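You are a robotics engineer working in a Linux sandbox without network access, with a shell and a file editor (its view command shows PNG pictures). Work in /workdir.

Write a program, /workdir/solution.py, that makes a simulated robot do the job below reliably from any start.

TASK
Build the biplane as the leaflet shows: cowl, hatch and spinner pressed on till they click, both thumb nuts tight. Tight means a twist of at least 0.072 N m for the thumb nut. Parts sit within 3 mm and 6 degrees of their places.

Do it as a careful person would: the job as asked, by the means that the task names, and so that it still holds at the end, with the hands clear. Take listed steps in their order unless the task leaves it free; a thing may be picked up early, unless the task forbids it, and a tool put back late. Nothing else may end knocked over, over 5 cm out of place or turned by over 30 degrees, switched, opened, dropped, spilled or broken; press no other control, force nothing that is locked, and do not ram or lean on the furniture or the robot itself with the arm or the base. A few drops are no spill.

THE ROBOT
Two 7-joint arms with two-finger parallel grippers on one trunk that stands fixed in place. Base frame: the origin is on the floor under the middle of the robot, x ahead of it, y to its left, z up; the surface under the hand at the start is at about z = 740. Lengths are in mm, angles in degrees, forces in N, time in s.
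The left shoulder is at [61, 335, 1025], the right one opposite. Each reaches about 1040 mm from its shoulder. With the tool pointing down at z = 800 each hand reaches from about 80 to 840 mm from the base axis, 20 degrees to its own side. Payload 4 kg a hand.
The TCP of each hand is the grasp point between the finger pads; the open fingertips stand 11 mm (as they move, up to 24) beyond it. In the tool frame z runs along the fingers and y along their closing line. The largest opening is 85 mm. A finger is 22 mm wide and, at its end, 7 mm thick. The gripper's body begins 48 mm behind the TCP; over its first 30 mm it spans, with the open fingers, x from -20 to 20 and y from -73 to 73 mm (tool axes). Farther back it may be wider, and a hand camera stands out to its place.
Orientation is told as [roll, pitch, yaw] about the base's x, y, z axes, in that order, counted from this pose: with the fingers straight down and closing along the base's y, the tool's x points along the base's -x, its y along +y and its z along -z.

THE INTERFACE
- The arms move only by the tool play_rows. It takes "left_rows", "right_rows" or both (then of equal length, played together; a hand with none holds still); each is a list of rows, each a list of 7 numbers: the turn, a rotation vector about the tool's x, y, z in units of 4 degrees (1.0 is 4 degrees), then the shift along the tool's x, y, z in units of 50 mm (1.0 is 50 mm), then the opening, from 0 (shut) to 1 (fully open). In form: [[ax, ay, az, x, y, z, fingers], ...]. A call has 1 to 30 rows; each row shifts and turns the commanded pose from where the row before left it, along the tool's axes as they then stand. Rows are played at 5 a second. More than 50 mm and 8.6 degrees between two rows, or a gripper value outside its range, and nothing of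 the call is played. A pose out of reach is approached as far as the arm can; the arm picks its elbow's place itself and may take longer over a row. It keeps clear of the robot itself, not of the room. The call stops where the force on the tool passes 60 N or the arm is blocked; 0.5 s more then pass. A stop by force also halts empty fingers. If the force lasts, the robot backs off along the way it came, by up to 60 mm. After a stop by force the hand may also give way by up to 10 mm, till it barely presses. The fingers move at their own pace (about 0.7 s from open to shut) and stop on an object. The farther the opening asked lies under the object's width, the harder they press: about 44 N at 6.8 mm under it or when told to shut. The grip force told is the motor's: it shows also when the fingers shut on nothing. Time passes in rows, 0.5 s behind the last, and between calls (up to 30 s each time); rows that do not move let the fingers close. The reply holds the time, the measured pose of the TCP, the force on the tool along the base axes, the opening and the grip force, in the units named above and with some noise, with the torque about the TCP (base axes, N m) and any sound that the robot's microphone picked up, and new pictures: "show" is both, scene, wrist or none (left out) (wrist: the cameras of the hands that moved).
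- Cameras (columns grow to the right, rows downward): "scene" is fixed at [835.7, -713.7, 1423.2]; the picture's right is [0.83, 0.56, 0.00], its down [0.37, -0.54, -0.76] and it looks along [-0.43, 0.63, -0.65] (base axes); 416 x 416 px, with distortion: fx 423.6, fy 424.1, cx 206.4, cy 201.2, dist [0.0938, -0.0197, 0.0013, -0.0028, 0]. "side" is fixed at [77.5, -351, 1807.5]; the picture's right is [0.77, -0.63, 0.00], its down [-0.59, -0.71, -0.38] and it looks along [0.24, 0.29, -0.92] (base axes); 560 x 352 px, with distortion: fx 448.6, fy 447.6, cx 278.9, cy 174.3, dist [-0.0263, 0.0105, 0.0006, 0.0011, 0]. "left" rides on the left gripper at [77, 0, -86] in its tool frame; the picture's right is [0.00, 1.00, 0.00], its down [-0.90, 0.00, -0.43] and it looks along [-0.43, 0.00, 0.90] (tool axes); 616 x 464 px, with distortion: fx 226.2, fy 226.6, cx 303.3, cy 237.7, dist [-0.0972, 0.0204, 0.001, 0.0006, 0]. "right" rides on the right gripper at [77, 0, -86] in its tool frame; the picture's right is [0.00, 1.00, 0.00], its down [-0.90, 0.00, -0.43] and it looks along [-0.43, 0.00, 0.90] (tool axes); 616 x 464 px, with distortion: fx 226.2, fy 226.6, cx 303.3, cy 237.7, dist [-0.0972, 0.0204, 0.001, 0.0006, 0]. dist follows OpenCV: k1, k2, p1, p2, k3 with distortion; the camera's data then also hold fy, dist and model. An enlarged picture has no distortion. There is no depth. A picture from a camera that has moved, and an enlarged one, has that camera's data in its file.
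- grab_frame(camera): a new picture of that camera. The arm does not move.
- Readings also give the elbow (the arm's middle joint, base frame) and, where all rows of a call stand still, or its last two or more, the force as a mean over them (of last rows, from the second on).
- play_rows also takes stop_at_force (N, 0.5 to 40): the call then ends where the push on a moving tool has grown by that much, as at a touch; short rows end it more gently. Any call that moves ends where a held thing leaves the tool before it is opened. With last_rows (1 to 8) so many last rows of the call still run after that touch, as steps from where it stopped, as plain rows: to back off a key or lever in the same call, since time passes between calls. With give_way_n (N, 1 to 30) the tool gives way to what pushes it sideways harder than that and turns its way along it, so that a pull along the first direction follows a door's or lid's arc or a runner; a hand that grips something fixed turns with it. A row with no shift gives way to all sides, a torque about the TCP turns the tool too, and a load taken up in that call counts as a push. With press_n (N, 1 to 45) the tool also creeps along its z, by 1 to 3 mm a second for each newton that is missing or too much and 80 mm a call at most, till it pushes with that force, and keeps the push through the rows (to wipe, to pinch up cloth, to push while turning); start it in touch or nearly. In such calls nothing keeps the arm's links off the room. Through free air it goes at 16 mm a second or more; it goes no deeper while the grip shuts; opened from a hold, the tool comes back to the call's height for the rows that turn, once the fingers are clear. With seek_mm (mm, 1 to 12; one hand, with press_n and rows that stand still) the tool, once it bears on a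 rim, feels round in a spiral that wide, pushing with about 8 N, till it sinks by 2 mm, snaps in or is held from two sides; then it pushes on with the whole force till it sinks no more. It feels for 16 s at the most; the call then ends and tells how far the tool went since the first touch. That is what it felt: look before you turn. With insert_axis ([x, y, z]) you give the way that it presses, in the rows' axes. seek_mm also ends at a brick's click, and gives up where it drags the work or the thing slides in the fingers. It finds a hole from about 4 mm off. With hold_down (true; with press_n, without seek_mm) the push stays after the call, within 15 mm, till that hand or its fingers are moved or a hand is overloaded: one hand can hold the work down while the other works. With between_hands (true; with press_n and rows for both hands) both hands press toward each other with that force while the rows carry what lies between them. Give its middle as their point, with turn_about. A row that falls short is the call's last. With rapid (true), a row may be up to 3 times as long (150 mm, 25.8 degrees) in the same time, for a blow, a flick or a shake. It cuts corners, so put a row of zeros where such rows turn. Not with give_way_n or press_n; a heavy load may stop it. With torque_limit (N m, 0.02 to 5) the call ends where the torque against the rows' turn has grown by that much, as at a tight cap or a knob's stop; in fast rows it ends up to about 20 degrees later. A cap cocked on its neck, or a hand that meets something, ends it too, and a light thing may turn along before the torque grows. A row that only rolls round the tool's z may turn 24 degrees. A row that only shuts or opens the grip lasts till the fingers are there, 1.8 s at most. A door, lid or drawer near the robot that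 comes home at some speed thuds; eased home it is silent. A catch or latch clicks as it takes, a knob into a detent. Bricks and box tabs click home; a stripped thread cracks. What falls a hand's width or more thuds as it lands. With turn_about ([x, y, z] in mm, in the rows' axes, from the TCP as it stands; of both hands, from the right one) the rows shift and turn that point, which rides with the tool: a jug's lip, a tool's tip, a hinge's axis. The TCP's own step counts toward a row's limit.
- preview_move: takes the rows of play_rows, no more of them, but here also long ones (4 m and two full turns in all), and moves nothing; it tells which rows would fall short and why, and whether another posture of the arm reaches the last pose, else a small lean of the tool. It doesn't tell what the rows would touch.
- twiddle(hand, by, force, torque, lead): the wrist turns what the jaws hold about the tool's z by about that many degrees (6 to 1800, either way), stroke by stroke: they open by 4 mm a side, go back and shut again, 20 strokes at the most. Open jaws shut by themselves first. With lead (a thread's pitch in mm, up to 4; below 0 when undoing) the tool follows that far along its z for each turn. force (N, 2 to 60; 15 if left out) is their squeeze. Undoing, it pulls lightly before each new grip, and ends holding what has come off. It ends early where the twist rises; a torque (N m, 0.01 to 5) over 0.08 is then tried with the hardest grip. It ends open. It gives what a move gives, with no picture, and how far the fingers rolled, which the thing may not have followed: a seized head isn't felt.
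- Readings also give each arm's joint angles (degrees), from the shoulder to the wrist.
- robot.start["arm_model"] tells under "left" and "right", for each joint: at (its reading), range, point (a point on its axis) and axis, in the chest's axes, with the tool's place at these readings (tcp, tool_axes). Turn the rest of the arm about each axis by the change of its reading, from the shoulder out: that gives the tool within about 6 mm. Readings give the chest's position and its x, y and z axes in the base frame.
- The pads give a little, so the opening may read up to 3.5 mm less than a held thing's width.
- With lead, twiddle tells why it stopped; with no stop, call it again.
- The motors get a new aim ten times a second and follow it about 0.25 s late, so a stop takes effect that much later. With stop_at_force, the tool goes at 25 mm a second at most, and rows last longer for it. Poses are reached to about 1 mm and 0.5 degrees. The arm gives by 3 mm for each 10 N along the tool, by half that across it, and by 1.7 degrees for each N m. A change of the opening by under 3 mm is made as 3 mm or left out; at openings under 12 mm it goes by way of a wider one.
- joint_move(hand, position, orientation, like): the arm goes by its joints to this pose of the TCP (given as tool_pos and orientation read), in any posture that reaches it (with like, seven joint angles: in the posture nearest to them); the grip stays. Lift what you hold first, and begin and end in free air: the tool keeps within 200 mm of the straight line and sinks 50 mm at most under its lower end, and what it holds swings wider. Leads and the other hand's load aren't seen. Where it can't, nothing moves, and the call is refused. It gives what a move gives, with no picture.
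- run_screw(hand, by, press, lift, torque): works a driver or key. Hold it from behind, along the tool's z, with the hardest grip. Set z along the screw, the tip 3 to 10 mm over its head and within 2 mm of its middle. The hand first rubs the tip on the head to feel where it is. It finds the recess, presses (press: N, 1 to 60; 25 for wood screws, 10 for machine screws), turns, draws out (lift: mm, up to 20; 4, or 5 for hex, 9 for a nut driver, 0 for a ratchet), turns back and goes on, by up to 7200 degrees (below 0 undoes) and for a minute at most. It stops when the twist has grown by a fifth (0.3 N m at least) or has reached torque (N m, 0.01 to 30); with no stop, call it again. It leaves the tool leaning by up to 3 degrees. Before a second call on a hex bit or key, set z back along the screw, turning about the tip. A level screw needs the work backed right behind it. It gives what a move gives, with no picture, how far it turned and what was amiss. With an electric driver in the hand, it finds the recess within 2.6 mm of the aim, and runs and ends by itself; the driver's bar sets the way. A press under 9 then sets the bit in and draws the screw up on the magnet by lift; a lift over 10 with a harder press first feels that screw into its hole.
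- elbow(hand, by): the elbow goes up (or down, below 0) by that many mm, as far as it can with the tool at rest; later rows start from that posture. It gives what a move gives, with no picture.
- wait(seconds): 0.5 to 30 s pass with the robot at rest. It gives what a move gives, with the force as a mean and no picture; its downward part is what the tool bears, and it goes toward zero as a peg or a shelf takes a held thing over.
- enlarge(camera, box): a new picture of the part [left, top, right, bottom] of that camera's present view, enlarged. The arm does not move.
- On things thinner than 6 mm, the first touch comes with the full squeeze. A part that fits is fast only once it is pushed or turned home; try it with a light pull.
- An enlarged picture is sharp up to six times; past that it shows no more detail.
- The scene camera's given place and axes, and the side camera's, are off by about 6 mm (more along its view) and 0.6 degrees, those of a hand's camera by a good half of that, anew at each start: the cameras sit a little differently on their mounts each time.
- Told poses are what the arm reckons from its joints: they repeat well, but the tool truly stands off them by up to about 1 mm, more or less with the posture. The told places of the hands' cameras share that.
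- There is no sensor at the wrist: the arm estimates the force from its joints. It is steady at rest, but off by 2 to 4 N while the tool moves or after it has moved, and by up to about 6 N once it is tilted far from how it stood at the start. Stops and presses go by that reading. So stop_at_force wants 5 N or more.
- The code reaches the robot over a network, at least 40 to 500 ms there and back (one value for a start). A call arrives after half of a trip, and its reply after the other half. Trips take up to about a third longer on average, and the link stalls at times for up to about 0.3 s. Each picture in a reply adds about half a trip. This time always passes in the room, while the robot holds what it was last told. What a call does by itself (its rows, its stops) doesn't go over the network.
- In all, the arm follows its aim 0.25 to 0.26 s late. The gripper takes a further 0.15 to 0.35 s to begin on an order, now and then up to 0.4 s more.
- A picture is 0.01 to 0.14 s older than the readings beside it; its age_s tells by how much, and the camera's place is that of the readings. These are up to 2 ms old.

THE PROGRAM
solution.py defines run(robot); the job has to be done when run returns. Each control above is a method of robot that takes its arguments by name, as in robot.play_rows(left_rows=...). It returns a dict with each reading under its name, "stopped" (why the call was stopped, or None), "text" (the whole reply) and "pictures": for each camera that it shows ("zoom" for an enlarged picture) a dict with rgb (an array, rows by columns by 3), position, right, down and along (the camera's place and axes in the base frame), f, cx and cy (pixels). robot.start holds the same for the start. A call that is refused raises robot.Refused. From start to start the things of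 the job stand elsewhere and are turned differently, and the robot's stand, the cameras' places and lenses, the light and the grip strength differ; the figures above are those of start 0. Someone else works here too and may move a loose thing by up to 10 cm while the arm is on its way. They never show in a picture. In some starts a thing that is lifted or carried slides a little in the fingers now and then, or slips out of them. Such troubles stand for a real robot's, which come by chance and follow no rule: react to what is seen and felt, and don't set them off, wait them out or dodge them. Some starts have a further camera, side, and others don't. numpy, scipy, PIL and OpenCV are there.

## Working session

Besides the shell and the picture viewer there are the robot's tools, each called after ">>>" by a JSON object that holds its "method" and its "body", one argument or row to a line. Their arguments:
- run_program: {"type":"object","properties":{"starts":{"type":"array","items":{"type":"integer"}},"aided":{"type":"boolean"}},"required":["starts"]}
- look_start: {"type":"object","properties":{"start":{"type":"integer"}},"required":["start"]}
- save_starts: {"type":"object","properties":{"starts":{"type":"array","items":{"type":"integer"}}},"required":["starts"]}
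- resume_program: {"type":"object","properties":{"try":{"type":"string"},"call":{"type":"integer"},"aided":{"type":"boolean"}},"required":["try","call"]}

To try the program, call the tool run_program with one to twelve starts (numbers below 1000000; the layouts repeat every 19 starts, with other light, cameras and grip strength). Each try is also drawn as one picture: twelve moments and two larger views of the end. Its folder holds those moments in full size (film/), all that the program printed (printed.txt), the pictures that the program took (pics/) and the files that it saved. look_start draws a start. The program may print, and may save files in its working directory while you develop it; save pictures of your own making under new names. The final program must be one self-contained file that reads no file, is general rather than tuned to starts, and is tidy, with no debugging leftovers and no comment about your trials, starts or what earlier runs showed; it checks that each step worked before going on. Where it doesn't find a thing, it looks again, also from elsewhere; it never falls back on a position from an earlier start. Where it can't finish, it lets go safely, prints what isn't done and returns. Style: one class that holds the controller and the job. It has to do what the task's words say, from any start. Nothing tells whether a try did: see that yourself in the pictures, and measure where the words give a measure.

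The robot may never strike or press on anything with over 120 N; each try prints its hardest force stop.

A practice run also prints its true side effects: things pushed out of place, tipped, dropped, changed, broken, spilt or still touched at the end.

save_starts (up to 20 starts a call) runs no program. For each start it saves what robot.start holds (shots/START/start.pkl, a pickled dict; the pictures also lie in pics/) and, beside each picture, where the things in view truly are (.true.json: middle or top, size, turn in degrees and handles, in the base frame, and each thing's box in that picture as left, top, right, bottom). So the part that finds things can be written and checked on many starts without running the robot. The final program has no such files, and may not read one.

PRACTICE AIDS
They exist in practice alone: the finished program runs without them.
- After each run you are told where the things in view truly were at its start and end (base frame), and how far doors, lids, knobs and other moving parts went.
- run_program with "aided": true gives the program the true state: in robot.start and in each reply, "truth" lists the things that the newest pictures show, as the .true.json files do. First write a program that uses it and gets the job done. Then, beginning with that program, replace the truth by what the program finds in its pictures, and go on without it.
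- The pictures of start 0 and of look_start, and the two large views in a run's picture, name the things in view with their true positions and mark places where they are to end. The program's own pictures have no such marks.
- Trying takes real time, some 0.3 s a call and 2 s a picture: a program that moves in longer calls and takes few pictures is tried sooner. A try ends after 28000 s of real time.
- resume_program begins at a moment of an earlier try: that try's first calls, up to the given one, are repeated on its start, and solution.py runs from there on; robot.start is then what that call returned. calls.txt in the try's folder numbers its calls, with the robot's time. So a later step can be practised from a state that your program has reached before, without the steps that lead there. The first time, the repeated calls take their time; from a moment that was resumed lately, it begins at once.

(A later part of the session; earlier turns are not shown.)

```bash
cd /workdir; cat src/b_motion.py
```

```text
class BiplaneBuilder:
    """The controller and the job.  A step that goes wrong raises a RuntimeError, and is tried anew."""

    def __init__(self, robot):
        self.robot = robot
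        self.reading = robot.start
        self.aim = {hand: self.tool(hand) for hand in HANDS}
        self.opening = {hand: FULL_OPENING for hand in HANDS}
        self.wide = {hand: robot.start["pictures"][hand] for hand in HANDS}
        self.told_mount = {hand: inv(self.tool(hand)) @ self.camera_pose(self.wide[hand]) for hand in HANDS}
        self.mount_error = {hand: np.eye(4) for hand in HANDS}
        self.board = None       # the board's pose
        self.plane = None       # the same for the fuselage, which has some play on the board
        self.poses = {}         # where the parts that are not in a hand were last seen
        self.held = {}          # hand: Load
        self.mounted = []
        self.clicked = False

    @staticmethod
    def require(condition, complaint):
        if not condition:
            raise RuntimeError(complaint)

    @staticmethod
    def other(hand):
        return "right" if hand == "left" else "left"

    # ------------------------------------------------------------------------------- moving

    def tool(self, hand):
        roll, pitch, yaw = self.reading[hand + "_orientation"]
        return frame(*self.reading[hand + "_tool_pos"], yaw, pitch, roll) @ DOWN

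    def width(self, hand):
        return self.reading[hand + "_grip_width"]

    def force(self, hand):
        return np.array(self.reading[hand + "_ft_force"])

    def wait(self, seconds=0.5):
        self.reading = self.robot.wait(seconds=seconds)

    def rows(self, hand, start, goal, step=40.0, turn=8.0, spin=None):
        """Rows along a straight line, turning by spin about the vertical (the short way if None)."""
        if spin is None:
            spin = wrap(heading(goal @ DOWN) - heading(start @ DOWN))
        lean = to_step(inv(frame(yaw=spin) @ start) @ goal)[3:]
        shift = goal[:3, 3] - start[:3, 3]
        count = int(max(1, np.ceil(norm(shift) / step), np.ceil((abs(spin) + norm(lean)) / turn)))
        rows, before = [], start
        for share in np.arange(1, count + 1) / count:
            pose = frame(yaw=spin * share) @ start @ from_step(np.r_[0, 0, 0, lean * share])
            pose[:3, 3] = start[:3, 3] + shift * share
            change = to_step(inv(before) @ pose)
            rows.append([*(change[3:] / 4).tolist(), *(change[:3] / 50).tolist(),
                         self.opening[hand] / FULL_OPENING])
            before = pose
        return rows

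    def play(self, hand, rows, goal, **options):
        """Plays rows that end at goal; False if the hand was stopped or fell short."""
        for first in range(0, len(rows), 30):
            self.reading = self.robot.play_rows(**{hand + "_rows": rows[first:first + 30]}, **options)
            self.clicked |= "snap" in (self.reading.get("heard") or "")
            if self.reading["stopped"]:
                break
        miss = to_step(inv(goal) @ self.tool(hand))
        arrived = not self.reading["stopped"] and norm(miss[:3]) < 20 and norm(miss[3:]) < 5
        if not arrived:
            self.wait()
        self.aim[hand] = goal if arrived else self.tool(hand)
        if hand in self.held and self.width(hand) < self.held[hand].width / 2:
            raise RuntimeError(f"the {self.held.pop(hand).name} slipped out of the fingers")
        return arrived

    def move(self, hand, goal, step=40.0, **options):
        start = self.aim[hand]
        if self.play(hand, self.rows(hand, start, goal, step), goal, **options):
            return True
        way = goal[:3, 3] - start[:3, 3]
        if "stop_at_force" in options and norm(way) > 1:
            share = (self.tool(hand)[:3, 3] - start[:3, 3]) @ way / (way @ way)
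            self.aim[hand] = shifted(start, way * share)
        return False

    def rest(self, hand):
        """Lets a hand in free air come to rest, and learns from what it misses its aim by."""
        self.wait()
        miss = to_step(inv(self.aim[hand]) @ self.tool(hand))
        near = norm(miss[:3]) < 1.3 and norm(miss[3:]) < 0.6
        self.aim[hand] = self.aim[hand] @ from_step(miss * (0.5 if near else 1))

    def set_fingers(self, hand, width):
        self.opening[hand] = float(np.clip(width, 0, FULL_OPENING))
        self.play(hand, self.rows(hand, self.aim[hand], self.aim[hand]) * 3, self.aim[hand])

    def reaches(self, hand, legs):
        """Whether the arm can follow these (pose, spin) legs from where it is."""
        rows, start = [], self.aim[hand]
        for goal, spin in legs:
            rows += self.rows(hand, start, goal, 1000, 45, spin)
            start = goal
        try:
            return "fall short" not in self.robot.preview_move(**{hand + "_rows": rows})["text"]
        except self.robot.Refused:
            return False

    def bearing(self, hand, pose):
        """The direction of a pose from the foot of this hand's arm."""
        foot = self.robot.start["arm_model"][hand]["point"][0]
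        return np.degrees(np.arctan2(pose[1, 3] - foot[1], pose[0, 3] - foot[0]))

    def spins(self, hand, start, goal, roll):
        """The turns about the vertical that lead to goal, each with the last joint's expected angle."""
        short = wrap(heading(goal @ DOWN) - heading(start @ DOWN))
        swing = wrap(self.bearing(hand, goal) - self.bearing(hand, start))
        options = [(spin, roll + HANDS[hand] * (swing - spin)) for spin in (short, short - 360, short + 360)]
        options.sort(key=lambda option: max(abs(option[1]), 150) + abs(option[0]) / 12)
        return [option for option in options if abs(option[1]) < 250]

    def safe_height(self, hand):
        """The TCP's height at which the hand and its load pass over everything on the board."""
        below = 25.0
        if hand in self.held:
            name, pose, _ = self.held[hand]
            below = max(below, apply(pose, PARTS[name].shape.corners)[:, 2].max())
        return self.board[2, 3] + 128 + 22 + below

    def routes(self, hand, start, goal, roll):
        """The ways up, across and down to goal: their legs, and the last joint's expected angle."""
        height = self.safe_height(hand)
        above_start = raised(start, max(0, height - start[2, 3]))
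        above_goal = raised(goal, max(0, height - goal[2, 3]))
        return [([(above_start, None), (above_goal, spin), (goal, None)], end)
                for spin, end in self.spins(hand, start, goal, roll)]

    def route(self, hand, goal, then=(), later=None):
        """Legs to goal, from where the poses in then and, by another route, later can be reached too."""
        for legs, roll in self.routes(hand, self.aim[hand], goal, self.reading[hand + "_joint angles"][6]):
            near = legs + [(pose, None) for pose in then]
            if self.reaches(hand, near) and (later is None or any(
                    self.reaches(hand, near + more) for more, _ in self.routes(hand, near[-1][0], later, roll))):
                return legs
        return None

    def follow(self, hand, legs):
        rows, start = [], self.aim[hand]
        for goal, spin in legs:
            if spin or not np.allclose(start, goal):
                rows += self.rows(hand, start, goal, spin=spin)
            start = goal
        return self.play(hand, rows, start) if rows else True

    def travel(self, hand, goal, then=()):
        legs = self.route(hand, goal, then)
        return legs is not None and self.follow(hand, legs)

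    def park(self, hand):
        """Takes a hand out of the other's way, with its camera facing the board's middle."""
        side, height = HANDS[hand], self.board[2, 3] + 280
        place = frame(440, self.board[1, 3] / 2 + side * 440, height)
        if norm((self.aim[hand] - place)[:3, 3]) < 20:
            return True
        return any(self.travel(hand, place @ frame(yaw=yaw) @ DOWN)
                   for yaw in (-side * 90, heading(self.aim[hand] @ DOWN), 180))
```

```bash
cd /workdir; cat src/c_vision.py
```

```text
    # ------------------------------------------------------------------------------- seeing

    @staticmethod
    def camera_pose(picture):
        left, _, right = np.linalg.svd(np.c_[picture["right"], picture["down"], picture["along"]])
        pose = frame(*picture["position"])
        pose[:3, :3] = left @ right
        return pose

    def view(self, hand, picture):
        lens = (picture["f"], picture.get("fy", picture["f"]), picture["cx"], picture["cy"],
                np.array(picture.get("dist", np.zeros(5)), float))
        rgb = cv2.GaussianBlur(picture["rgb"].astype(np.float32), (0, 0), 0.7)
        camera = self.camera_pose(picture)
        hands = [(hand_shape(round(self.width(each))), self.tool(each)) for each in HANDS]
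        hands += [(PARTS[name].shape, self.tool(each) @ pose) for each, (name, pose, _) in self.held.items()]
        return View(hand, rgb, camera, lens, camera @ inv(self.told_mount[hand]), self.width(hand), hands)

    def planned_view(self, hand, tool):
        """What a picture from this pose of the tool would be like, but for what it shows."""
        return self.view(hand, self.wide[hand])._replace(camera=tool @ self.told_mount[hand], tool=tool)

    def eye(self, view):
        return view.camera @ self.mount_error[view.hand]

    def project(self, view, points):
        fx, fy, cx, cy, (k1, k2, p1, p2, k3) = view.lens
        local = apply(inv(self.eye(view)), points)
        x, y = (local[..., i] / np.maximum(local[..., 2], 1) for i in (0, 1))
        r2 = np.minimum(x * x + y * y, 4)
        gain = 1 + r2 * (k1 + r2 * (k2 + r2 * k3))
        return np.stack([fx * (x * gain + 2 * p1 * x * y + p2 * (r2 + 2 * x * x)) + cx,
                         fy * (y * gain + 2 * p2 * x * y + p1 * (r2 + 2 * y * y)) + cy], axis=-1)

    def look(self, hand, points=None, margin=10.0):
        """A picture from a hand's camera, enlarged to hold these points with a margin round them."""
        if points is not None:
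            planned = self.planned_view(hand, self.tool(hand))
            around = np.asarray(points)[:, None] + box(*(-margin, margin) * 3)
            size = np.array(planned.rgb.shape[1::-1])
            pixels = np.clip(self.project(planned, around.reshape(-1, 3)), 0, size)
            per_mm = planned.lens[0] / norm(points - planned.camera[:3, 3], axis=1).min()
            share = max((np.ptp(pixels, axis=0) / size).max(), 1 / 6, per_mm / 3.5)     # the models are no finer
            if share < 0.8:
                corner = (pixels.min(axis=0) + pixels.max(axis=0) - size * share) / 2
                corner = np.clip(corner, 0, size * (1 - share))
                limits = [int(v) for v in np.r_[corner, corner + size * share]]
                return self.view(hand, self.robot.enlarge(camera=hand, box=limits)["pictures"]["zoom"])
        return self.view(hand, self.robot.grab_frame(camera=hand)["pictures"][hand])

    def viewpoint(self, hand, target, distance, yaw, tilt=0.0, inward=8.0):
        """The tool's pose from which its camera sees target, inward degrees off the fingers' direction."""
        pose = frame(yaw=yaw, pitch=-tilt) @ DOWN
        sight = apply(frame(pitch=-inward), (0, 0, distance))
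        pose[:3, 3] = target - apply(pose, self.told_mount[hand][:3, 3] + sight)
        return pose

    def scene(self, without=None):
        """The (shape, pose) of everything that is known to stand on the table, but for one part."""
        things = [(FUSELAGE, self.plane), (STANDS, self.board), (EASEL, self.board)]
        return things + [(PARTS[name].shape, pose) for name, pose in self.poses.items() if name != without]

    def in_the_way(self, view, what):
        """What may hide a part or the fuselage in a picture."""
        return [thing for thing in self.scene() + view.hands if thing[0] is not shape_of(what)]

    def edge_points(self, view, body, pose, others, spacing):
        """Points on the edges of a shape that the picture should show, and the edges' directions."""
        edges = [body.edges]
        for cloud in body.rounds:
            pixels = self.project(view, apply(pose, cloud)).astype(np.float32)
            edges.append(line(cloud[cv2.convexHull(pixels, returnPoints=False)[:, 0]], True))
        edges = np.concatenate(edges)
        ends = self.project(view, apply(pose, edges))
        lengths = np.minimum(norm(ends[:, 1] - ends[:, 0], axis=1), 900)
        reach = np.cumsum(lengths)
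        along = np.arange(spacing / 2, reach[-1], spacing)
        which = np.searchsorted(reach, along)
        directions = edges[which, 1] - edges[which, 0]
        points = edges[which, 1] - directions * ((reach[which] - along) / lengths[which])[:, None]
        world, eye = apply(pose, points), self.eye(view)
        pixels = self.project(view, world)
        keep = ((pixels > 4) & (pixels < np.array(view.rgb.shape[1::-1]) - 5)).all(axis=1)
        keep &= (world - eye[:3, 3]) @ eye[:3, 2] > 20
        keep[keep] = ~hidden(world[keep], eye[:3, 3], [(body, pose)] + others)
        return points[keep], (directions / norm(directions, axis=1)[:, None])[keep]

    def edge_profiles(self, view, points, directions, pose, pivot, reach):
        """Across each edge point: the picture's contrast at every half pixel up to reach, and how many
        pixels the point moves that way for each of the six steps of the pose about the pivot."""
        world = apply(pose, points)
        pixels = self.project(view, world)
        slopes = np.stack([self.project(view, world + 0.01 * axis) - pixels for axis in np.eye(3)], axis=2) / 0.01
        along = np.einsum("nij,nj->ni", slopes, directions @ pose[:3, :3].T)
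        along /= norm(along, axis=1)[:, None] + 1e-9
        across = along[:, ::-1] * (1, -1)
        per_mm = np.einsum("ni,nij->nj", across, slopes)
        per_radian = np.cross(world - pivot[:3, 3], per_mm)
        jacobian = np.c_[per_mm @ pivot[:3, :3], np.radians(per_radian @ pivot[:3, :3])]
        offsets = np.arange(-2 * reach - 2, 2 * reach + 3) / 2
        colours = 0
        for aside in (-1.5, 0, 1.5):
            grid = ((pixels + aside * along)[:, None] + across[:, None] * offsets[:, None]).astype(np.float32)
            colours += cv2.remap(view.rgb, grid, None, cv2.INTER_CUBIC, borderMode=cv2.BORDER_REPLICATE) / 3
        colours = 255 * (np.maximum(colours, 0) / 255) ** 0.7
        return norm(colours[:, 4:] - colours[:, :-4], axis=2), jacobian

    @staticmethod
    def best_step(contrast, jacobian, spread):
        """The step, likely within spread, that lays most edge points on contrast."""
        random = np.random.default_rng(0)
        contrast = np.sqrt(np.minimum(contrast, 50))
        middle, width = contrast.shape[1] // 2, norm(jacobian * spread, axis=1).mean()
        steps = np.r_[np.zeros((1, 6)), random.normal(size=(1500, 6)) * spread]
        for share in (0.3, 0.2, 0.13, 0.08, 0.05, 0.03):
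            smooth = gaussian_filter1d(contrast, np.clip(share * width, 1, 6), axis=1)
            columns = np.clip(np.rint(2 * steps @ jacobian.T).astype(int) + middle, 0, 2 * middle)
            merit = smooth[np.arange(len(smooth)), columns].mean(axis=1)
            merit -= 0.03 * ((steps / spread) ** 2).sum(axis=1)
            best = steps[np.argsort(-merit)[:24]]
            steps = np.r_[best, np.repeat(best, 25, axis=0) + random.normal(size=(600, 6)) * spread * share]
        return best[0]

    @staticmethod
    def nearest_edges(contrast):
        """For each profile the place of the contrast peak near its middle, in pixels, and its height."""
        reach = contrast.shape[1] // 2
        peaks = (contrast[:, 1:-1] >= contrast[:, 2:]) & (contrast[:, 1:-1] > contrast[:, :-2])
        merit = np.sqrt(contrast[:, 1:-1]) * peaks * np.exp(-(np.arange(1 - reach, reach) / reach) ** 2)
        column = merit.argmax(axis=1) + 1
        a, b, c = (contrast[np.arange(len(column)), column + i] for i in (-1, 0, 1))
        offset = column - reach + np.clip((a - c) / 2 / np.minimum(a - 2 * b + c, -1e-6), -0.5, 0.5)
        return offset / 2, b * peaks.any(axis=1)

    def fit(self, views, what, guess, spread, pivot=None):
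        """The pose of a part or of the "fuselage".  spread says how far off the guess may be:
        in mm along and degrees about the axes of the pivot, which is the guess itself if None."""
        body = shape_of(what)
        pivot = guess if pivot is None else pivot
        spread = np.array(spread, float)
        others = [self.in_the_way(view, what) for view in views]
        step, pose = np.zeros(6), guess

        def sample(spacing):
            found = [(view, *self.edge_points(view, body, pose, things, spacing))
                     for view, things in zip(views, others)]
            return [entry for entry in found if len(entry[1])]

        def measure(samples, reach):
            centre = pivot @ frame(*step[:3])
            results = [self.edge_profiles(*entry, pose, centre, reach) for entry in samples]
            return [np.concatenate(column) for column in zip(*results)]

        for stage, reach in enumerate((None, 4, 3, 2, 2, 2)):
            if stage in (0, 1, 3):
                samples = sample(4 if stage else 8)
                if sum(len(entry[1]) for entry in samples) < 15:
                    return Fit(guess)
            if reach is None:
                reach = int(np.clip(3 * norm(measure(samples, 1)[1] * spread, axis=1).max(), 6, 80))
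                step = self.best_step(*measure(samples, reach), spread)
            else:
                contrast, jacobian = measure(samples, reach)
                offset, height = self.nearest_edges(contrast)
                weight = np.clip((height - 4) / 25, 0, 1) / (1 + (3 * offset / reach) ** 2) ** 2
                per_mm = norm(jacobian[:, :3], axis=1)      # neighbouring points share the model's errors
                weight *= np.minimum(0.4 / per_mm, 1) / (0.1 + (0.15 * per_mm) ** 2)
                information = jacobian.T @ (jacobian * weight[:, None]) + np.diag(spread ** -2.0)
                step = step + np.linalg.solve(information, jacobian.T @ (weight * offset) - step / spread ** 2)
            pose = pivot @ from_step(step) @ inv(pivot) @ guess
        shown = (np.abs(offset) < 1.2) & (height > 7)
        return Fit(pose, shown.mean(), np.sum(2 * shown - 1), np.sqrt(np.diag(inv(information))[:2].max()))

    def silhouettes(self, view, things, margin):
        """A mask of the pixels that the (shape, pose) things cover, with a margin in mm."""
        mask, eye = np.zeros(view.rgb.shape[:2], np.uint8), self.eye(view)
        for cloud in [apply(pose, cloud) for body, pose in things for cloud in body.bodies]:
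            depth = (cloud - eye[:3, 3]) @ eye[:3, 2]
            if depth.min() > 5:
                hull = cv2.convexHull(self.project(view, cloud).astype(np.int32))
                cv2.fillConvexPoly(mask, hull, 1)
                cv2.polylines(mask, [hull], True, 1, int(2 + 2 * margin * view.lens[0] / depth.mean()))
        return mask

    def plan_view(self, view, pose, xs, ys):
        """The picture as it falls on the x-y plane of a pose, and where it shows that plane."""
        grid = np.stack([*np.meshgrid(xs, ys, indexing="ij"), np.zeros((len(xs), len(ys)))], axis=-1)
        world, eye = apply(pose, grid), self.eye(view)
        pixels = self.project(view, world).astype(np.float32)
        seen = ((pixels > 1) & (pixels < np.array(view.rgb.shape[1::-1]) - 2)).all(axis=-1)
        seen &= (world - eye[:3, 3]) @ eye[:3, 2] > 0.5 * norm(world - eye[:3, 3], axis=-1)
        seen &= cv2.remap(self.silhouettes(view, view.hands, 4), pixels, None, cv2.INTER_NEAREST) == 0
        return cv2.remap(view.rgb, pixels, None, cv2.INTER_LINEAR), seen

    # ------------------------------------------------------------- finding the board and cameras

    def match_board(self, views, height):
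        """The board's rough pose, from the pattern of its yellow wings, and how well that matches."""
        cell, span = 5.0, np.arange(-500, 500.1, 5.0)
        xs, ys = np.arange(-200, 1300, cell), np.arange(-1000, 1000, cell)
        votes = np.zeros((len(xs), len(ys)), np.float32)
        for view in views:
            rgb, seen = self.plan_view(view, frame(z=height + 18), xs, ys)
            red, green, blue = np.moveaxis(rgb + 6, -1, 0)
            votes += seen * np.where((green > 1.9 * blue) & (red > green) & (red < 1.7 * green), 1, -1)
        wings = [apply(part.stand, part.shape.corners)[:, :2] for name, part in PARTS.items()
                 if "wing" in name or name == "tailplane"]

        def match(yaw):
            pattern = np.zeros((len(span), len(span)), np.uint8)
            for corners in wings:
                cells = (corners @ frame(yaw=yaw)[:2, :2].T - span[0]) / cell
                cv2.fillConvexPoly(pattern, cv2.convexHull(np.rint(cells[:, ::-1]).astype(np.int32)), 1)
            border = cv2.dilate(pattern, np.ones((7, 7), np.uint8)) - pattern
            merit = cv2.matchTemplate(np.sign(votes), pattern - border.astype(np.float32), cv2.TM_CCORR)
            i, j = np.unravel_index(merit.argmax(), merit.shape)
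            return merit[i, j] / (pattern + border).sum(), yaw, xs[i] - span[0], ys[j] - span[0]

        rough = max(match(yaw) for yaw in range(-180, 180, 4))[1]
        merit, yaw, x, y = max(match(yaw) for yaw in rough + np.arange(-3, 3.1, 0.5))
        return frame(x, y, height, yaw), merit

    def find_board(self):
        height = MAT_HEIGHT
        views = [self.view(hand, self.wide[hand]) for hand in HANDS]
        for x in (None, 520, 380, 650):
            if x is not None:
                for hand, side in HANDS.items():
                    self.travel(hand, frame(x, side * 220, height + 380) @ DOWN)
                views = [self.look(hand) for hand in HANDS]
            self.board, merit = self.match_board(views, height)
            self.plane = self.board
            if merit > 0.45:
                self.poses = {name: self.board @ part.stand for name, part in PARTS.items()
                              if part.stand is not None}
                return True
        return False

    def calibrate(self, hand):
        """Finds how the camera really sits on the hand, and the board's pose, from several views of
        the fuselage."""
        side = HANDS[hand]
        self.park(self.other(hand))
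        sightings = []
        for yaw, tilt in ((30, 0), (120, 0), (210, 0), (120, 28), (30, 28), (90, -12), (180, 20)):
            if len(sightings) == 5:
                break
            target = apply(self.board, (30, 0, 70))
            yaw = self.bearing(hand, self.board) + side * (yaw + 20)
            if not self.travel(hand, self.viewpoint(hand, target, 260, yaw, tilt)):
                continue
            self.wait()
            view = self.look(hand, apply(self.board, box(-66, 150, -30, 30, 60, 112)), 5)
            fit = self.fit([view], "fuselage", self.board, (5, 5, 5, 0.6, 0.6, 1.2))
            if fit.score > 0.6:
                sightings.append((view.camera, inv(self.eye(view)) @ fit.pose))
                self.solve_mount(hand, sightings)
        return len(sightings) >= 3

    def solve_mount(self, hand, sightings):
        def level(x):
            return frame(*x[6:])

        def misfit(x):
            errors = [to_step(inv(level(x)) @ camera @ from_step(x[:6]) @ seen) / (0.3, 0.3, 0.3, 0.1, 0.1, 0.1)
                      for camera, seen in sightings]
            return np.r_[np.ravel(errors), x[:6] / (4, 4, 4, 0.5, 0.5, 0.5), (x[8] - MAT_HEIGHT) / 0.4]

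        start = np.r_[to_step(self.mount_error[hand]), self.board[:3, 3], heading(self.board)]
        solution = least_squares(misfit, start, loss="soft_l1", f_scale=2).x
        self.mount_error[hand] = from_step(solution[:6])
        change = level(solution) @ inv(self.board)
        self.poses = {name: change @ pose for name, pose in self.poses.items()}
        self.board = self.plane = level(solution)
```

```bash
cd /workdir; cat src/d_search.py
```

```text
    # ------------------------------------------------------------------- finding parts that lie loose

    def ground(self, point):
        """The height of the mat or the table under a point."""
        return self.board[2, 3] + (0 if beyond_mat(apply(inv(self.board), point)) < 0 else TABLE_Z)

    def nearer_hands(self, point, name=None):
        """The hands, the one on a point's side first; for a part that goes far to one side, the one on that."""
        seat = apply(PARTS[name].seat, middle_of(name))[1] if name else 0
        side = seat if abs(seat) > 50 else point[1] - self.board[1, 3] / 2
        return sorted(HANDS, key=lambda hand: -HANDS[hand] * side)

    def rays(self, view, pixels):
        """The directions of pixels in their camera's frame, one unit deep."""
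        fx, fy, cx, cy, distortion = view.lens
        matrix = np.array([[fx, 0, cx], [0, fy, cy], [0, 0, 1]])
        flat = cv2.undistortPoints(np.array(pixels, float).reshape(-1, 1, 2), matrix, distortion)[:, 0]
        return np.c_[flat, np.ones(len(flat))]

    def tints(self, view):
        """For each pixel the nearest of the TINTS, or "bare" for the table and the board with its lettering
        and its wooden rim.  The mat and the table are the measure of the light."""
        logs = np.log(cv2.GaussianBlur(view.rgb, (0, 0), 0.6) + 4)
        colours, size = logs[..., ::2] - logs[..., 1:2], logs.shape[1::-1]
        rows, columns = np.mgrid[2:size[1]:4, 2:size[0]:4]
        eye = inv(self.board) @ self.eye(view)
        rays = self.rays(view, np.dstack([columns, rows])).reshape(*rows.shape, 3) @ eye[:3, :3].T
        on_mat, on_table = (cv2.resize(eye[:3, 3] + rays * (z - eye[2, 3]) / np.minimum(rays[..., 2:], -0.1), size)
                            for z in (0, TABLE_Z))
        outside = beyond_mat(on_mat)
        free = (outside < 25) & (self.silhouettes(view, self.scene() + view.hands, 2) == 0)
        free |= not free.any()
        cast = np.median((colours - np.where(outside[..., None] < 0, TINTS["mat"], TINTS["table"]))[free], axis=0)
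        tints = np.array(list(TINTS))[norm(colours[:, :, None] - cast - list(TINTS.values()), axis=3).argmin(axis=2)]
        pale = logs[..., 1] > np.median(logs[free, 1]) - 0.15
        lettering = (np.abs(on_mat[..., :2] - (-134, 318)) < (12, 84)).all(axis=2) & pale
        rim = (outside > -3) & (beyond_mat(on_table) < 3)
        return np.where((tints == "mat") & (outside < 14) | (tints == "table") & (outside > -8)
                        | (tints == "wood") & (rim | lettering) | (tints == "grey") & lettering, "bare", tints)

    def blobs(self, view, name, per_mm):
        """The outlines of the patches on the table that have a part's colours and are not accounted for,
        and a mask of what could not be told from that part."""
        tints = self.tints(view)
        top = (tints == "bare") & (self.silhouettes(view, view.hands, 4) == 0)
        top = cv2.morphologyEx(top.astype(np.uint8), cv2.MORPH_OPEN, np.ones((9, 9), np.uint8))
        if top.any():
            cv2.fillConvexPoly(top, cv2.convexHull(cv2.findNonZero(top)), 1)
        mask, unclear = np.zeros_like(top), 1 - top
        for tint in PARTS[name].shape.tints.split("|")[0].split():
            known = self.silhouettes(view, [thing for thing in self.scene() + view.hands
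                                            if thing[0] is not EASEL and tint in thing[0].tints.split()], 1.5)
            mask |= (tints == tint) & top & (1 - known)
            unclear |= known
        for operation, size in ((cv2.MORPH_OPEN, max(3, int(2.2 * per_mm))), (cv2.MORPH_CLOSE, int(2 + per_mm))):
            mask = cv2.morphologyEx(mask, operation, cv2.getStructuringElement(cv2.MORPH_ELLIPSE, (size | 1,) * 2))
        outlines = cv2.findContours(mask, cv2.RETR_LIST, cv2.CHAIN_APPROX_NONE)[0]
        return [outline[:, 0] for outline in outlines if cv2.contourArea(outline, True) < 0], unclear

    def candidates(self, view, name):
        """The places that a picture from high above suggests for a part, the likeliest first."""
        eye, found = self.eye(view), []
        for outline in self.blobs(view, name, 0.6)[0]:
            rays = self.rays(view, outline) @ eye[:3, :3].T
            points = eye[:3, 3] + rays * (self.board[2, 3] + 8 - eye[2, 3]) / np.minimum(rays[:, 2:], -0.1)
            (x, y), radius = cv2.minEnclosingCircle(points[:, :2].astype(np.float32))
            spot = np.array([x, y, self.board[2, 3] + 8])
            place = apply(inv(self.board), spot)
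            outside = max(beyond_mat(place), 0)
            size = 2 * radius / size_of(name)
            if 0.4 < size < 1.6 and outside < 120:
                found.append((abs(np.log(size)) + outside / 60, spot))
        return [spot for _, spot in sorted(found, key=lambda entry: entry[0])]

    def outline_planes(self, view, name, spot):
        """Planes through the camera that touch the part seen at a spot: outward normals and offsets."""
        eye = self.eye(view)
        per_mm = view.lens[0] / norm(spot - eye[:3, 3])
        outlines, unclear = self.blobs(view, name, per_mm)
        centre, size = self.project(view, spot), size_of(name) * per_mm
        outlines = [outline for outline in outlines if 0.3 * size < np.ptp(outline, axis=0).max() < 1.5 * size
                    and norm(outline.mean(axis=0) - centre) < size / 2 + 15 * per_mm]
        if not outlines:
            return np.zeros((0, 4))
        outline = max(outlines, key=lambda o: cv2.contourArea(o) ** 0.5 - norm(o.mean(axis=0) - centre) / 2)
        unclear |= self.silhouettes(view, view.hands, 1.5)
        unclear[[0, -1]] = unclear[:, [0, -1]] = 1
        unclear = cv2.dilate(unclear, np.ones((7, 7), np.uint8))
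        ways = ring((0, 0, 0), 1, count=20)[:, :2]
        extents = self.rays(view, outline)[:, :2] @ ways.T
        normals = np.c_[ways, -extents.max(axis=0)] @ eye[:3, :3].T
        normals /= norm(normals, axis=1)[:, None]
        columns, rows = outline[extents.argmax(axis=0)].T
        return np.c_[normals, normals @ eye[:3, 3]][unclear[rows, columns] == 0]

    def guesses(self, name, planes, turns, level, count):
        """The few poses, with one of these turns each, that best fill the outline planes."""
        planes = np.r_[planes, [(0, 0, -0.3, -0.3 * level)]]
        corners = PARTS[name].shape.corners
        corners = corners[ConvexHull(corners).vertices]
        slack = planes[:, 3] - (planes[:, :3] @ turns @ corners.T).max(axis=2)
        places = np.linalg.lstsq(planes[:, :3], slack.T, rcond=None)[0].T
        poses = []
        for i in np.argsort(np.abs(places @ planes[:, :3].T - slack).mean(axis=1))[:300]:
            pose = frame(*places[i])
            pose[:3, :3] = turns[i]
            if len(poses) < count and all(turn_between(name, pose, known) > 20 for known in poses):
                poses.append(pose)
        return poses

    def recognise(self, views, name, spot):
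        """The best fit of a part near a spot: at rest on the mat or the table, or else leaning."""
        planes = np.concatenate([self.outline_planes(view, name, spot) for view in views])
        if len(planes) < 8:
            return Fit(None)
        level, fits = self.ground(spot), []

        def judge(pose, *spreads):
            """The fit to all pictures, scored in each by itself: they may disagree by a millimetre."""
            middle = frame(*apply(pose, middle_of(name)))
            for spread in spreads:
                pose = self.fit(views, name, pose, spread, middle).pose
            apart = [self.fit([view], name, pose, (0.6, 0.6, 0.3, 0.3, 0.3, 0.6), middle) for view in views]
            return Fit(pose, np.mean([fit.score for fit in apart]), np.mean([fit.support for fit in apart]))

        if PARTS[name].stand is not None and norm(spot - apply(self.board @ PARTS[name].stand, middle_of(name))) < 25:
            fits.append(judge(self.board @ PARTS[name].stand, (6, 6, 1, 1, 1, 4), (2, 2, 1, 1, 1, 2)))
        for posture in postures(name):
            turns = np.array([(frame(yaw=yaw) @ posture)[:3, :3] for yaw in range(0, 360, 6)])
            for guess in self.guesses(name, planes, turns, level, 4):
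                guess[2, 3] = self.ground(apply(guess, middle_of(name))) + posture[2, 3]
                fits.append(judge(guess, (2.5, 2.5, 0.5, 0.6, 0.6, 6)))
        turns = Rotation.random(12000, 0).as_matrix()
        for some, count in ((turns[turns[:, 2, 2] > 0.7], 10), (turns[:5000], 20)):
            if max(fits, key=lambda fit: fit.support).score < 0.75:
                for guess in self.guesses(name, planes, some, level, count):
                    fit = judge(guess, (3, 3, 3, 8, 8, 8), (1.5, 1.5, 1.5, 4, 4, 4))
                    if min(corner[2] - self.ground(corner) for corner in self.corners(name, fit.pose)) > -2.5:
                        fits.append(fit._replace(score=fit.score - 0.05, support=fit.support * 0.8))
        return max(fits, key=lambda fit: fit.support)

    def look_round(self, spot, size):
        """Pictures of a spot from one side after another."""
        used = []
        for hand, turn in product(self.nearer_hands(spot), (0, 90, 180, 45, 135, -45, 225, -90)):
            yaw = self.bearing(hand, frame(*spot)) + HANDS[hand] * (turn + 20)
            tool = self.viewpoint(hand, spot, max(305, 1.2 * size), yaw, 0, 26)
            blind = hidden(spot[None] + (0, 0, 4), self.planned_view(hand, tool).camera[:3, 3], self.scene()[:2])
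            if (all(abs(wrap(yaw - each)) > 60 for each in used) and not blind[0]
                    and clearance(apply(tool, hand_points(FULL_OPENING)), self.scene()) >= 20):
                self.park(self.other(hand))
                self.opening[hand] = FULL_OPENING
                if self.travel(hand, tool):
                    self.wait()
                    used.append(yaw)
                    yield self.look(hand, [spot], 0.4 * size + 16)

    def examine(self, name, spot):
        """Looks at a spot from two sides, and takes note of the part if it is there."""
        views = []
        for view in islice(self.look_round(spot, size_of(name)), 2):
            views.append(view)
            if not len(self.outline_planes(views[0], name, spot)):
                return False
        fit = self.recognise(views, name, spot) if views else Fit(None)
        if fit.score >= GOOD_FIT + 0.05:
            self.poses[name] = settled(name, fit.pose)
        return name in self.poses

    def missing(self):
        return [name for name in PARTS if name not in self.poses]

    def search(self, wanted):
        """Unless a part's place is known: looks over the board, till those of all parts are."""
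        if wanted in self.poses:
            return True
        tried = []
        lookouts = (30, 210, 0), (20, 230, 180), (30, 60, 60), (30, 330, 270)
        for (x, y, yaw), hand in product(lookouts, ("right", "left")):
            if not self.missing():
                break
            side = HANDS[hand]
            self.park(self.other(hand))
            self.opening[hand] = FULL_OPENING
            if not self.travel(hand, self.viewpoint(hand, apply(self.board, (x, side * y, 0)), 400, side * yaw)):
                continue
            self.wait()
            view = self.look(hand)
            for name in self.missing():
                for spot in self.candidates(view, name)[:3]:
                    if sum(name == each and norm(spot - place) < 15 for each, place in tried) < 2:
                        if self.examine(name, spot):
                            break
                        tried.append((name, spot))
        return wanted in self.poses
```

```bash
cd /workdir; cat src/e_handle.py
```

```text
    # ---------------------------------------------------------------------------- taking a part

    def corners(self, name, pose):
        return apply(pose, PARTS[name].shape.corners)

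    def room(self, name, tool, width, margin):
        """By how much the fingers can open round a part of this width; 0 if the hand does not fit."""
        things = self.scene(name) + [(GROUND, self.board)]

        def fits(opening):
            return clearance(apply(tool, hand_points(min(round(opening), FULL_OPENING))), things, 3) >= margin

        return next((gap for gap in (16, 10, 6) if fits(width + gap)), 0) if fits(width) else 0

    def plans(self, name, lying, target, most_lean=62.0, facing=None):
        """The ways to take a part as it lies and bring it to a target, best first.  facing is the side of
        the hand on which its camera had best be there."""
        part = PARTS[name]
        grips = [grip._replace(cost=grip.cost + 25 * (hold is not part.holds[0]))
                 for hold in part.holds for grip in grips_on(hold)]
        tools, costs = np.array([grip.tool for grip in grips]), np.array([grip.cost for grip in grips])
        options = []
        for before, after in product(part.alike, part.alike if facing is not None else ONE_WAY):
            leans = [np.degrees(np.arccos(np.clip(-(pose @ tools)[:, 2, 2], -1, 1)))
                     for pose in (lying @ before, target @ after)]
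            cost = costs + 0.4 * sum(leans)
            if facing is not None:
                cost = cost + 10 * (1 - (target @ after @ tools)[:, :3, 0] @ facing)
            options += [(cost[i], grips[i], lying @ before, target @ after)
                        for i in np.flatnonzero((leans[0] < 62) & (leans[1] < most_lean))]
        options.sort(key=lambda option: option[0])
        rooms, offered = {}, []

        def room(tool, width, margin):
            key = (tool.round(1) + 0).tobytes(), margin
            if key not in rooms:
                rooms[key] = self.room(name, tool, width, margin)
            return rooms[key]

        for margin, least in ((2.0, 10), (0.9, 6)):
            for _, grip, pose, end in options:
                turns = np.r_[pose @ grip.tool, end @ grip.tool][:, :3]
                if any(np.abs(turns - each).max() < 0.1 for each in offered):
                    continue
                gap = room(end @ grip.tool, grip.width, 0.9) and room(pose @ grip.tool, grip.width, margin)
                if gap >= least:
                    offered.append(turns)
                    yield Plan(grip, pose, end, gap)

    def plans_to_seat(self, name, lying):
        part = PARTS[name]
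        facing = (part.holds[0].pose @ DOWN)[:3, 0]
        if is_nut(name):    # so that the other camera sees the nut between the fingers
            facing = (0, HANDS[self.nearer_hands(lying[:3, 3])[0]], 0)
        most_lean = 1 if is_nut(name) else 31 if part.click else 62
        return self.plans(name, lying, self.plane @ part.seat, most_lean, self.plane[:3, :3] @ facing)

    def finished_plane(self):
        """The (shape, pose) of the parts as they will sit on the plane."""
        return [(part.shape, self.plane @ part.seat) for part in PARTS.values()]

    def free_spot(self, name, near):
        """A place on the mat with much room round it, now and later, not far from a point."""
        things = self.scene(name) + self.finished_plane()
        spots = [apply(self.board, (x, y, 0)) for x in range(-100, 161, 20) for y in range(-340, 341, 20)]
        return frame(*max(spots, key=lambda spot: clearance([spot + (0, 0, z) for z in (5, 30, 116)], things, 80)
                          - 0.08 * norm(spot - near)))

    def resting_places(self, name, near, step):
        """For each posture of a part the poses, step degrees apart, in which it can be laid down.  A wing
        goes back on its rests."""
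        if "wing" in name or name == "tailplane":
            return [[self.board @ PARTS[name].stand]]
        spot = self.free_spot(name, near)
        return [[spot @ frame(yaw=yaw) @ posture for yaw in range(0, 360, step)] for posture in postures(name)]

    def plans_to_mat(self, name, lying):
        """The ways to lay a part down elsewhere, in the postures that bring it nearest to being mounted."""
        def distance(places):
            ready = next(self.plans_to_seat(name, places[0]), None) is not None
            same = min(angle_between(lying[2, :3], (places[0] @ turn)[2, :3]) for turn in PARTS[name].alike) < 20
            return angle_between(places[0][2, :3], (0, 0, 1)) + (0 if ready else 400 if same else 200)

        for places in sorted(self.resting_places(name, lying[:3, 3], 90), key=distance):
            for plans in islice(zip_longest(*(self.plans(name, lying, place) for place in places)), 24 // len(places)):
                yield from filter(None, plans)

    def choose(self, name, plans):
        """The first plan that an arm can follow, with that hand and its route; None if there is none."""
        hands = self.nearer_hands(self.poses[name][:3, 3], name)
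        while batch := list(islice(plans, 8)):
            for hand, plan in product(hands, batch):
                self.park(self.other(hand))
                grasp = plan.pose @ plan.grip.tool
                legs = self.route(hand, grasp @ frame(z=-45), [grasp], plan.target @ plan.grip.tool)
                if legs:
                    return hand, plan, legs
        return None

    def pick(self, hand, name, plan, legs):
        """Takes a part by a plan, after a last look at it from close by."""
        part, grip = PARTS[name], plan.grip
        self.opening[hand] = min(grip.width + plan.gap, FULL_OPENING)
        self.require(self.follow(hand, legs), "the arm did not get to the part")
        self.rest(hand)
        view = self.look(hand, self.corners(name, plan.pose))
        fit = self.fit([view], name, plan.pose, (2.5, 2.5, 0.3, 0.2, 0.2, 3), frame(*apply(plan.pose, middle_of(name))))
        del self.poses[name]
        self.require(fit.score >= GOOD_FIT, f"the {name} is not where it was")
        grasp = fit.pose @ grip.tool
        self.move(hand, grasp @ frame(z=-35))
        if not self.move(hand, grasp, 4, stop_at_force=8):
            self.poses = {each: pose for each, pose in self.poses.items()
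                          if each in self.mounted or PARTS[each].stand is not None}
            raise RuntimeError(f"the fingers met something on their way to the {name}")
        self.set_fingers(hand, 0)
        self.require(max(1.5, grip.width - 4) < self.width(hand) < grip.width + 4, f"the fingers missed the {name}")
        x, _, z = (inv(self.tool(hand)) @ grasp)[:3, 3]
        self.held[hand] = Load(name, frame(x, 0, z) @ inv(grip.tool), self.width(hand))
        places = [self.plane @ part.seat] + ([self.board @ part.stand] if part.way == AFT else [])
        if any(norm((fit.pose - place)[:3, 3]) < part.depth + 3 for place in places):
            self.move(hand, shifted(self.aim[hand], self.plane[:3, :3] @ part.way * -max(18, part.depth + 4)), 3)
        self.move(hand, raised(self.aim[hand], 24), 4)

    # --------------------------------------------------------------------------- putting a part on

    def push(self, hand, goal):
        """Creeps to goal; False if it touched something on the way."""
        distance = norm(goal[:3, 3] - self.aim[hand][:3, 3])
        return self.move(hand, goal, max(1.0, distance / 29), stop_at_force=TOUCH)

    def wiggle(self, hand, way, radius):
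        """Feels for the way in: with a light push, it circles and turns to and fro."""
        start, across = self.aim[hand], null_space([way])
        depth = 2.5 if way[2] < -0.5 else 1.0      # sideways the arm is stiffer, and the plane less firm
        legs = []
        for step in range(1, 25):
            angle, size = step * np.pi / 4, max(np.sin(step * np.pi / 24), 0) ** 0.7
            shift = way * min(step, depth) + across @ (np.cos(angle), np.sin(angle)) * radius * size
            rocking = from_step(np.r_[0, 0, 0, way @ start[:3, :3] * np.sin(angle * 2 / 3) * size * 1.5])
            legs.append((shifted(start, shift) @ rocking, None))
        self.follow(hand, legs)

    def press(self, hand, goal, way, limit):
        """Presses on step by step until a click is heard; gives up at the limit, in N, or past the goal."""
        idle, step = self.force(hand), 2.0 if way[2] < -0.5 else 0.7
        for _ in range(30):
            if self.clicked or (idle - self.force(hand)) @ way > limit or (self.tool(hand) - goal)[:3, 3] @ way > 4:
                break
            self.move(hand, shifted(self.aim[hand], way * step))

    def carrier(self, name):
        """The pose of the thing that takes a part, and the part's seat in that thing's frame."""
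        part = PARTS[name]
        if part.onto in PARTS:
            return self.poses[part.onto], inv(PARTS[part.onto].seat) @ part.seat
        return self.plane, part.seat

    def move_plane(self, pose):
        """Takes note of where the fuselage was seen.  In its chocks it stands level, and if it has gone
        lengthwise by more than its play, the board has slid with it."""
        if self.in_chocks(pose):
            pose = frame(*pose[:2, 3], self.board[2, 3], heading(pose))
            along = (inv(self.board) @ pose)[0, 3]
            slide = self.board[:3, 0] * (along - np.clip(along, -1.5, 1.5))
            self.board = shifted(self.board, slide)
            for name in set(self.poses) - set(self.mounted):
                self.poses[name] = shifted(self.poses[name], slide)
        for name in self.mounted:
            self.poses[name] = pose @ inv(self.plane) @ self.poses[name]
        self.plane = pose

    def in_chocks(self, pose):
        _, across, height, roll, _, yaw = to_step(inv(self.board) @ pose)
        return abs(across) < 4.5 and height < 2 and abs(roll) < 1.5 and abs(yaw) < 2

    def watch(self, hand, name, pose, seat=None):
        """Brings this free hand's camera to where it sees a part from the side, clear of the other hand,
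        which may be about to take it from this pose to a seat; False if it cannot."""
        other = self.other(hand)
        body = hand_shape(round(self.width(other)), None)
        busy = [(body, self.tool(other)), (PARTS[name].shape, pose)]
        if seat is not None:
            busy.append((body, seat @ inv(pose) @ self.tool(other)))
        options = []
        for swing, tilt in product((0, 25, -25), (22, 8)):
            yaw = heading(self.plane) + HANDS[hand] * (swing - 90)
            tool = self.viewpoint(hand, apply(pose, middle_of(name)), 310, yaw, tilt, 38)
            view = self.planned_view(hand, tool)
            seen, _ = self.edge_points(view, PARTS[name].shape, pose, self.in_the_way(view, name), 1)
            if clearance(apply(tool, hand_points(FULL_OPENING)), busy + self.scene()) >= 20:
                options.append((len(seen) * (1 - abs(swing) / 200) * (1 + tilt / 60), tool))
        self.opening[hand] = FULL_OPENING
        options.sort(key=lambda option: -option[0])
        return any(self.travel(hand, tool) for _, tool in options)

    def look_at_seat(self, hand, name, pose):
        """A picture of a part and of the edges that lie nearest to its seat, both lengthwise and across."""
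        onto, (stood, offset) = PARTS[name].onto, self.carrier(name)
        view = self.planned_view(hand, self.tool(hand))
        points, directions = self.edge_points(view, shape_of(onto), stood, self.in_the_way(view, onto), 1)
        order = np.argsort(norm(points - apply(offset, middle_of(name)), axis=1))
        marks = [points[order[np.abs(directions[order, axis]) > 0.8][:80]] for axis in (0, 1)]
        return self.look(hand, np.r_[self.corners(name, pose), apply(stood, np.concatenate(marks))], 6)

    def sight(self, hand, name, pose, watched):
        """Pictures of a part at or near its seat, and that seat, all as this hand's arm reckons places."""
        onto, (stood, offset) = PARTS[name].onto, self.carrier(name)
        views = [self.look_at_seat(each, name, pose) for each in (hand, self.other(hand))[:1 + watched]]
        for play in (1.5, 6):
            fits = [self.fit([view], onto, stood, (play, play, height, 0.3, 0.3, play / 3), stood @ offset)
                    for view, height in zip(views, (0.4, 0.8))]
            seen = [fit for fit in fits if fit.score >= GOOD_FIT + 0.05 and fit.doubt < 1]
            if seen:
                break
        self.require(seen, f"the {onto} is not to be seen in its place")
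        stood = min(seen, key=lambda fit: max(fit.doubt, 0.6)).pose
        if len(seen) == 2 and max(fit.doubt for fit in seen) < 0.6:
            views[1] = views[1]._replace(camera=stood @ inv(fits[1].pose) @ views[1].camera)
        if onto in PARTS:
            self.move_plane(shifted(self.plane, ((stood - self.poses[onto]) @ offset)[:3, 3] * (1, 1, 0)))
            self.poses[onto] = stood
        else:
            self.move_plane(stood)
        return views, levelled(stood @ offset) if is_nut(name) else stood @ offset

    def measure_load(self, hand, views):
        """Finds how the part really lies in the fingers, where it may have slid or turned."""
        load, tool = self.held[hand], views[0].tool
        pads = tool @ frame(z=fingertip(load.width) - 6)
        swivel = 0.05 if is_nut(load.name) else 1      # a nut's lean is not to be seen in the dark
        rocking = 5 if load.width > 40 else 0.6        # what is held by its thin edges can also rock

        def fit(guess, spread):
            return self.fit(views, load.name, guess, np.repeat((1, swivel), 3) * spread, pads)

        best = first = fit(tool @ load.pose, (2, 0.4, 2, 0.4, 3, 0.4))
        for turn in (0, -14, 14, -30, 30) if first.score < 0.78 else ():
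            rough = fit(pads @ frame(pitch=turn * swivel) @ inv(pads) @ tool @ load.pose, (5, 0.5, 5, rocking, 7, 0.8))
            fine = fit(rough.pose, (1, 0.3, 1, rocking / 4, 1.5, 0.3))
            if fine.score > first.score + 0.05 and fine.support > best.support:
                best = fine
        change = to_step(inv(pads) @ best.pose @ inv(tool @ load.pose) @ pads)
        slid = norm(change[:3]) > 3 or norm(change[3:]) > 4
        self.held[hand] = load._replace(pose=inv(tool) @ best.pose)
        self.require(best.score >= GOOD_FIT + (0.12 if slid else -0.05), f"the {load.name} is unclear in the fingers")

    def carrier_gave_way(self, hand, name):
        """Whether a part has tipped the plane instead of going into its slot."""
        onto, (stood, offset) = PARTS[name].onto, self.carrier(name)
        views = [self.look_at_seat(hand, name, stood @ offset)]
        fit = self.fit(views, onto, stood, (0.6, 1.5, 0.5, 2.5, 0.3, 0.5), self.plane)
        return fit.score < GOOD_FIT or ((stood - fit.pose) @ offset)[2, 3] > 2.5

    def feed(self, hand, goal):
        """Puts the part in from just before its seat; False if it did not go home."""
        name = self.held[hand].name
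        part = PARTS[name]
        way = self.plane[:3, :3] @ part.way

        def push_on():
            self.push(hand, shifted(goal, way * part.beyond))
            return (goal - self.tool(hand))[:3, 3] @ way

        for distance in (5, 2):
            self.rest(hand)
            self.move(hand, shifted(goal, -way * (part.depth + distance)), 2)
        self.rest(hand)
        self.clicked = False
        left = push_on()
        if left > part.short:
            self.wiggle(hand, way, 1.6 if left > part.depth - 3 else 0.6)
            left = push_on()
        if part.click and left < part.short:
            self.press(hand, goal, way, part.click)
            left = (goal - self.tool(hand))[:3, 3] @ way
        self.move(hand, shifted(goal, -way * left), 5)
        if part.click:
            return self.clicked
        return left < part.short and not (part.beyond < 0 and self.carrier_gave_way(hand, name))

    def insert(self, hand, plan):
        """Lines the part up by both cameras and puts it in, anew if it does not go."""
        name = self.held[hand].name
        part = PARTS[name]
        way = self.plane[:3, :3] @ part.way
        turn = inv(self.plane @ part.seat) @ plan.target
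        lookout = shifted(plan.target @ inv(self.held[hand].pose),
                          self.plane[:3, :3] @ part.aside - way * (part.depth + 12))
        self.require(self.travel(hand, lookout), "the arm did not get to the plane")
        watched = self.watch(self.other(hand), name, lookout @ self.held[hand].pose, plan.target)
        for _ in range(3):
            self.rest(hand)
            views, seat = self.sight(hand, name, self.tool(hand) @ self.held[hand].pose, watched)
            self.measure_load(hand, views)
            goal = seat @ turn @ inv(self.held[hand].pose)
            self.require(self.room(name, goal, self.held[hand].width, -1), f"the {name} lies askew in the fingers")
            hover = shifted(goal, -way * (part.depth + 8))
            above = raised(hover, max(0, lookout[2, 3] - hover[2, 3]))
            self.require(self.follow(hand, [(above, None), (hover, None)]), "the arm did not get to the seat")
            if self.feed(hand, goal):
                return watched
            self.move(hand, hover, 3)
            self.follow(hand, [(above, None), (lookout, None)])
        raise RuntimeError(f"the {name} does not go home")

    def release(self, hand):
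        load = self.held.pop(hand)
        self.poses[load.name] = self.tool(hand) @ load.pose
        self.set_fingers(hand, load.width + np.clip(self.room(load.name, self.tool(hand), load.width, 0.5), 6, 10))

    def withdraw(self, hand):
        self.move(hand, self.aim[hand] @ frame(z=-45), 8)

    def hold_wing(self, hand, name, reach):
        """Grips a mounted wing across its chord, that far out, with the hand leaning away from the plane."""
        side, chord = HANDS[hand], PARTS[name].holds[0].width
        self.opening[hand] = chord + 18
        for lean in (45, 52, 38):
            tool = self.poses[name] @ frame(5, side * reach, 2, -90 * side, -lean) @ DOWN
            tool = tool @ frame(z=9 - fingertip(chord))
            if self.room(name, tool, chord, 2) and self.travel(hand, tool @ frame(z=-45), [tool]):
                self.require(self.move(hand, tool, 4, stop_at_force=8), f"the fingers met the {name}")
                self.set_fingers(hand, 0)
                self.require(abs(self.width(hand) - chord) < 4, f"the fingers missed the {name}")
                return
        raise RuntimeError(f"the {hand} hand cannot get at the {name}")

    def let_go_of_wing(self, hand):
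        self.set_fingers(hand, self.width(hand) + 18)
        self.withdraw(hand)

    def raise_wing(self, hand):
        """Lifts a lower wing out of its droop for a moment, so that its strut's tab finds its slot."""
        self.park(self.other(hand))
        self.hold_wing(hand, hand + " wing", 112)
        start, root = self.aim[hand], self.poses[hand + " wing"] @ frame(y=-7 * HANDS[hand], z=4)
        for roll in (2.6, 0.5):
            self.move(hand, root @ frame(roll=HANDS[hand] * roll) @ inv(root) @ start, 0.6)
        self.let_go_of_wing(hand)

    def screw_down(self, hand):
        """Runs a nut down its stud, till the wrist has felt the full twist twice in a row.  The other hand
        keeps the plane from turning along."""
        helper, start = self.other(hand), self.aim[hand]
        self.hold_wing(helper, "upper wing", 136)
        load = self.held.pop(hand)
        self.poses[load.name] = start @ load.pose
        turned, stops = 0.0, 0
        for _ in range(14):
            self.reading = self.robot.twiddle(hand=hand, by=90 if stops else 450, force=15, torque=TIGHT, lead=PITCH)
            self.aim[hand], self.opening[hand] = self.tool(hand), load.width + 9
            turned += float(self.reading.get("fingers rolled") or 0)
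            stopped = self.reading["stopped"] or ""
            stops = stops + 1 if "torque" in stopped else 0
            if stops == 2 or "nothing" in stopped:
                break
            sunk = min(turned / 360 * PITCH, THREAD)
            spin = heading(self.tool(hand) @ DOWN) - heading(start @ DOWN)
            self.move(hand, start @ frame(z=sunk, yaw=-spin), 2)
        self.let_go_of_wing(helper)
        self.require(stops == 2, f"the {load.name} does not get tight")

    def lay_down(self, hand, target):
        """Lowers what the hand holds onto the mat, lets go and looks how it has come to lie."""
        name = self.held[hand].name
        goal = target @ inv(self.held[hand].pose)
        self.require(self.travel(hand, raised(goal, 25), [goal]), "the arm did not get to a free place")
        self.rest(hand)
        self.push(hand, raised(goal, -4))
        self.release(hand)
        self.withdraw(hand)
        del self.poses[name]
        self.examine(name, apply(target, middle_of(name)))
```

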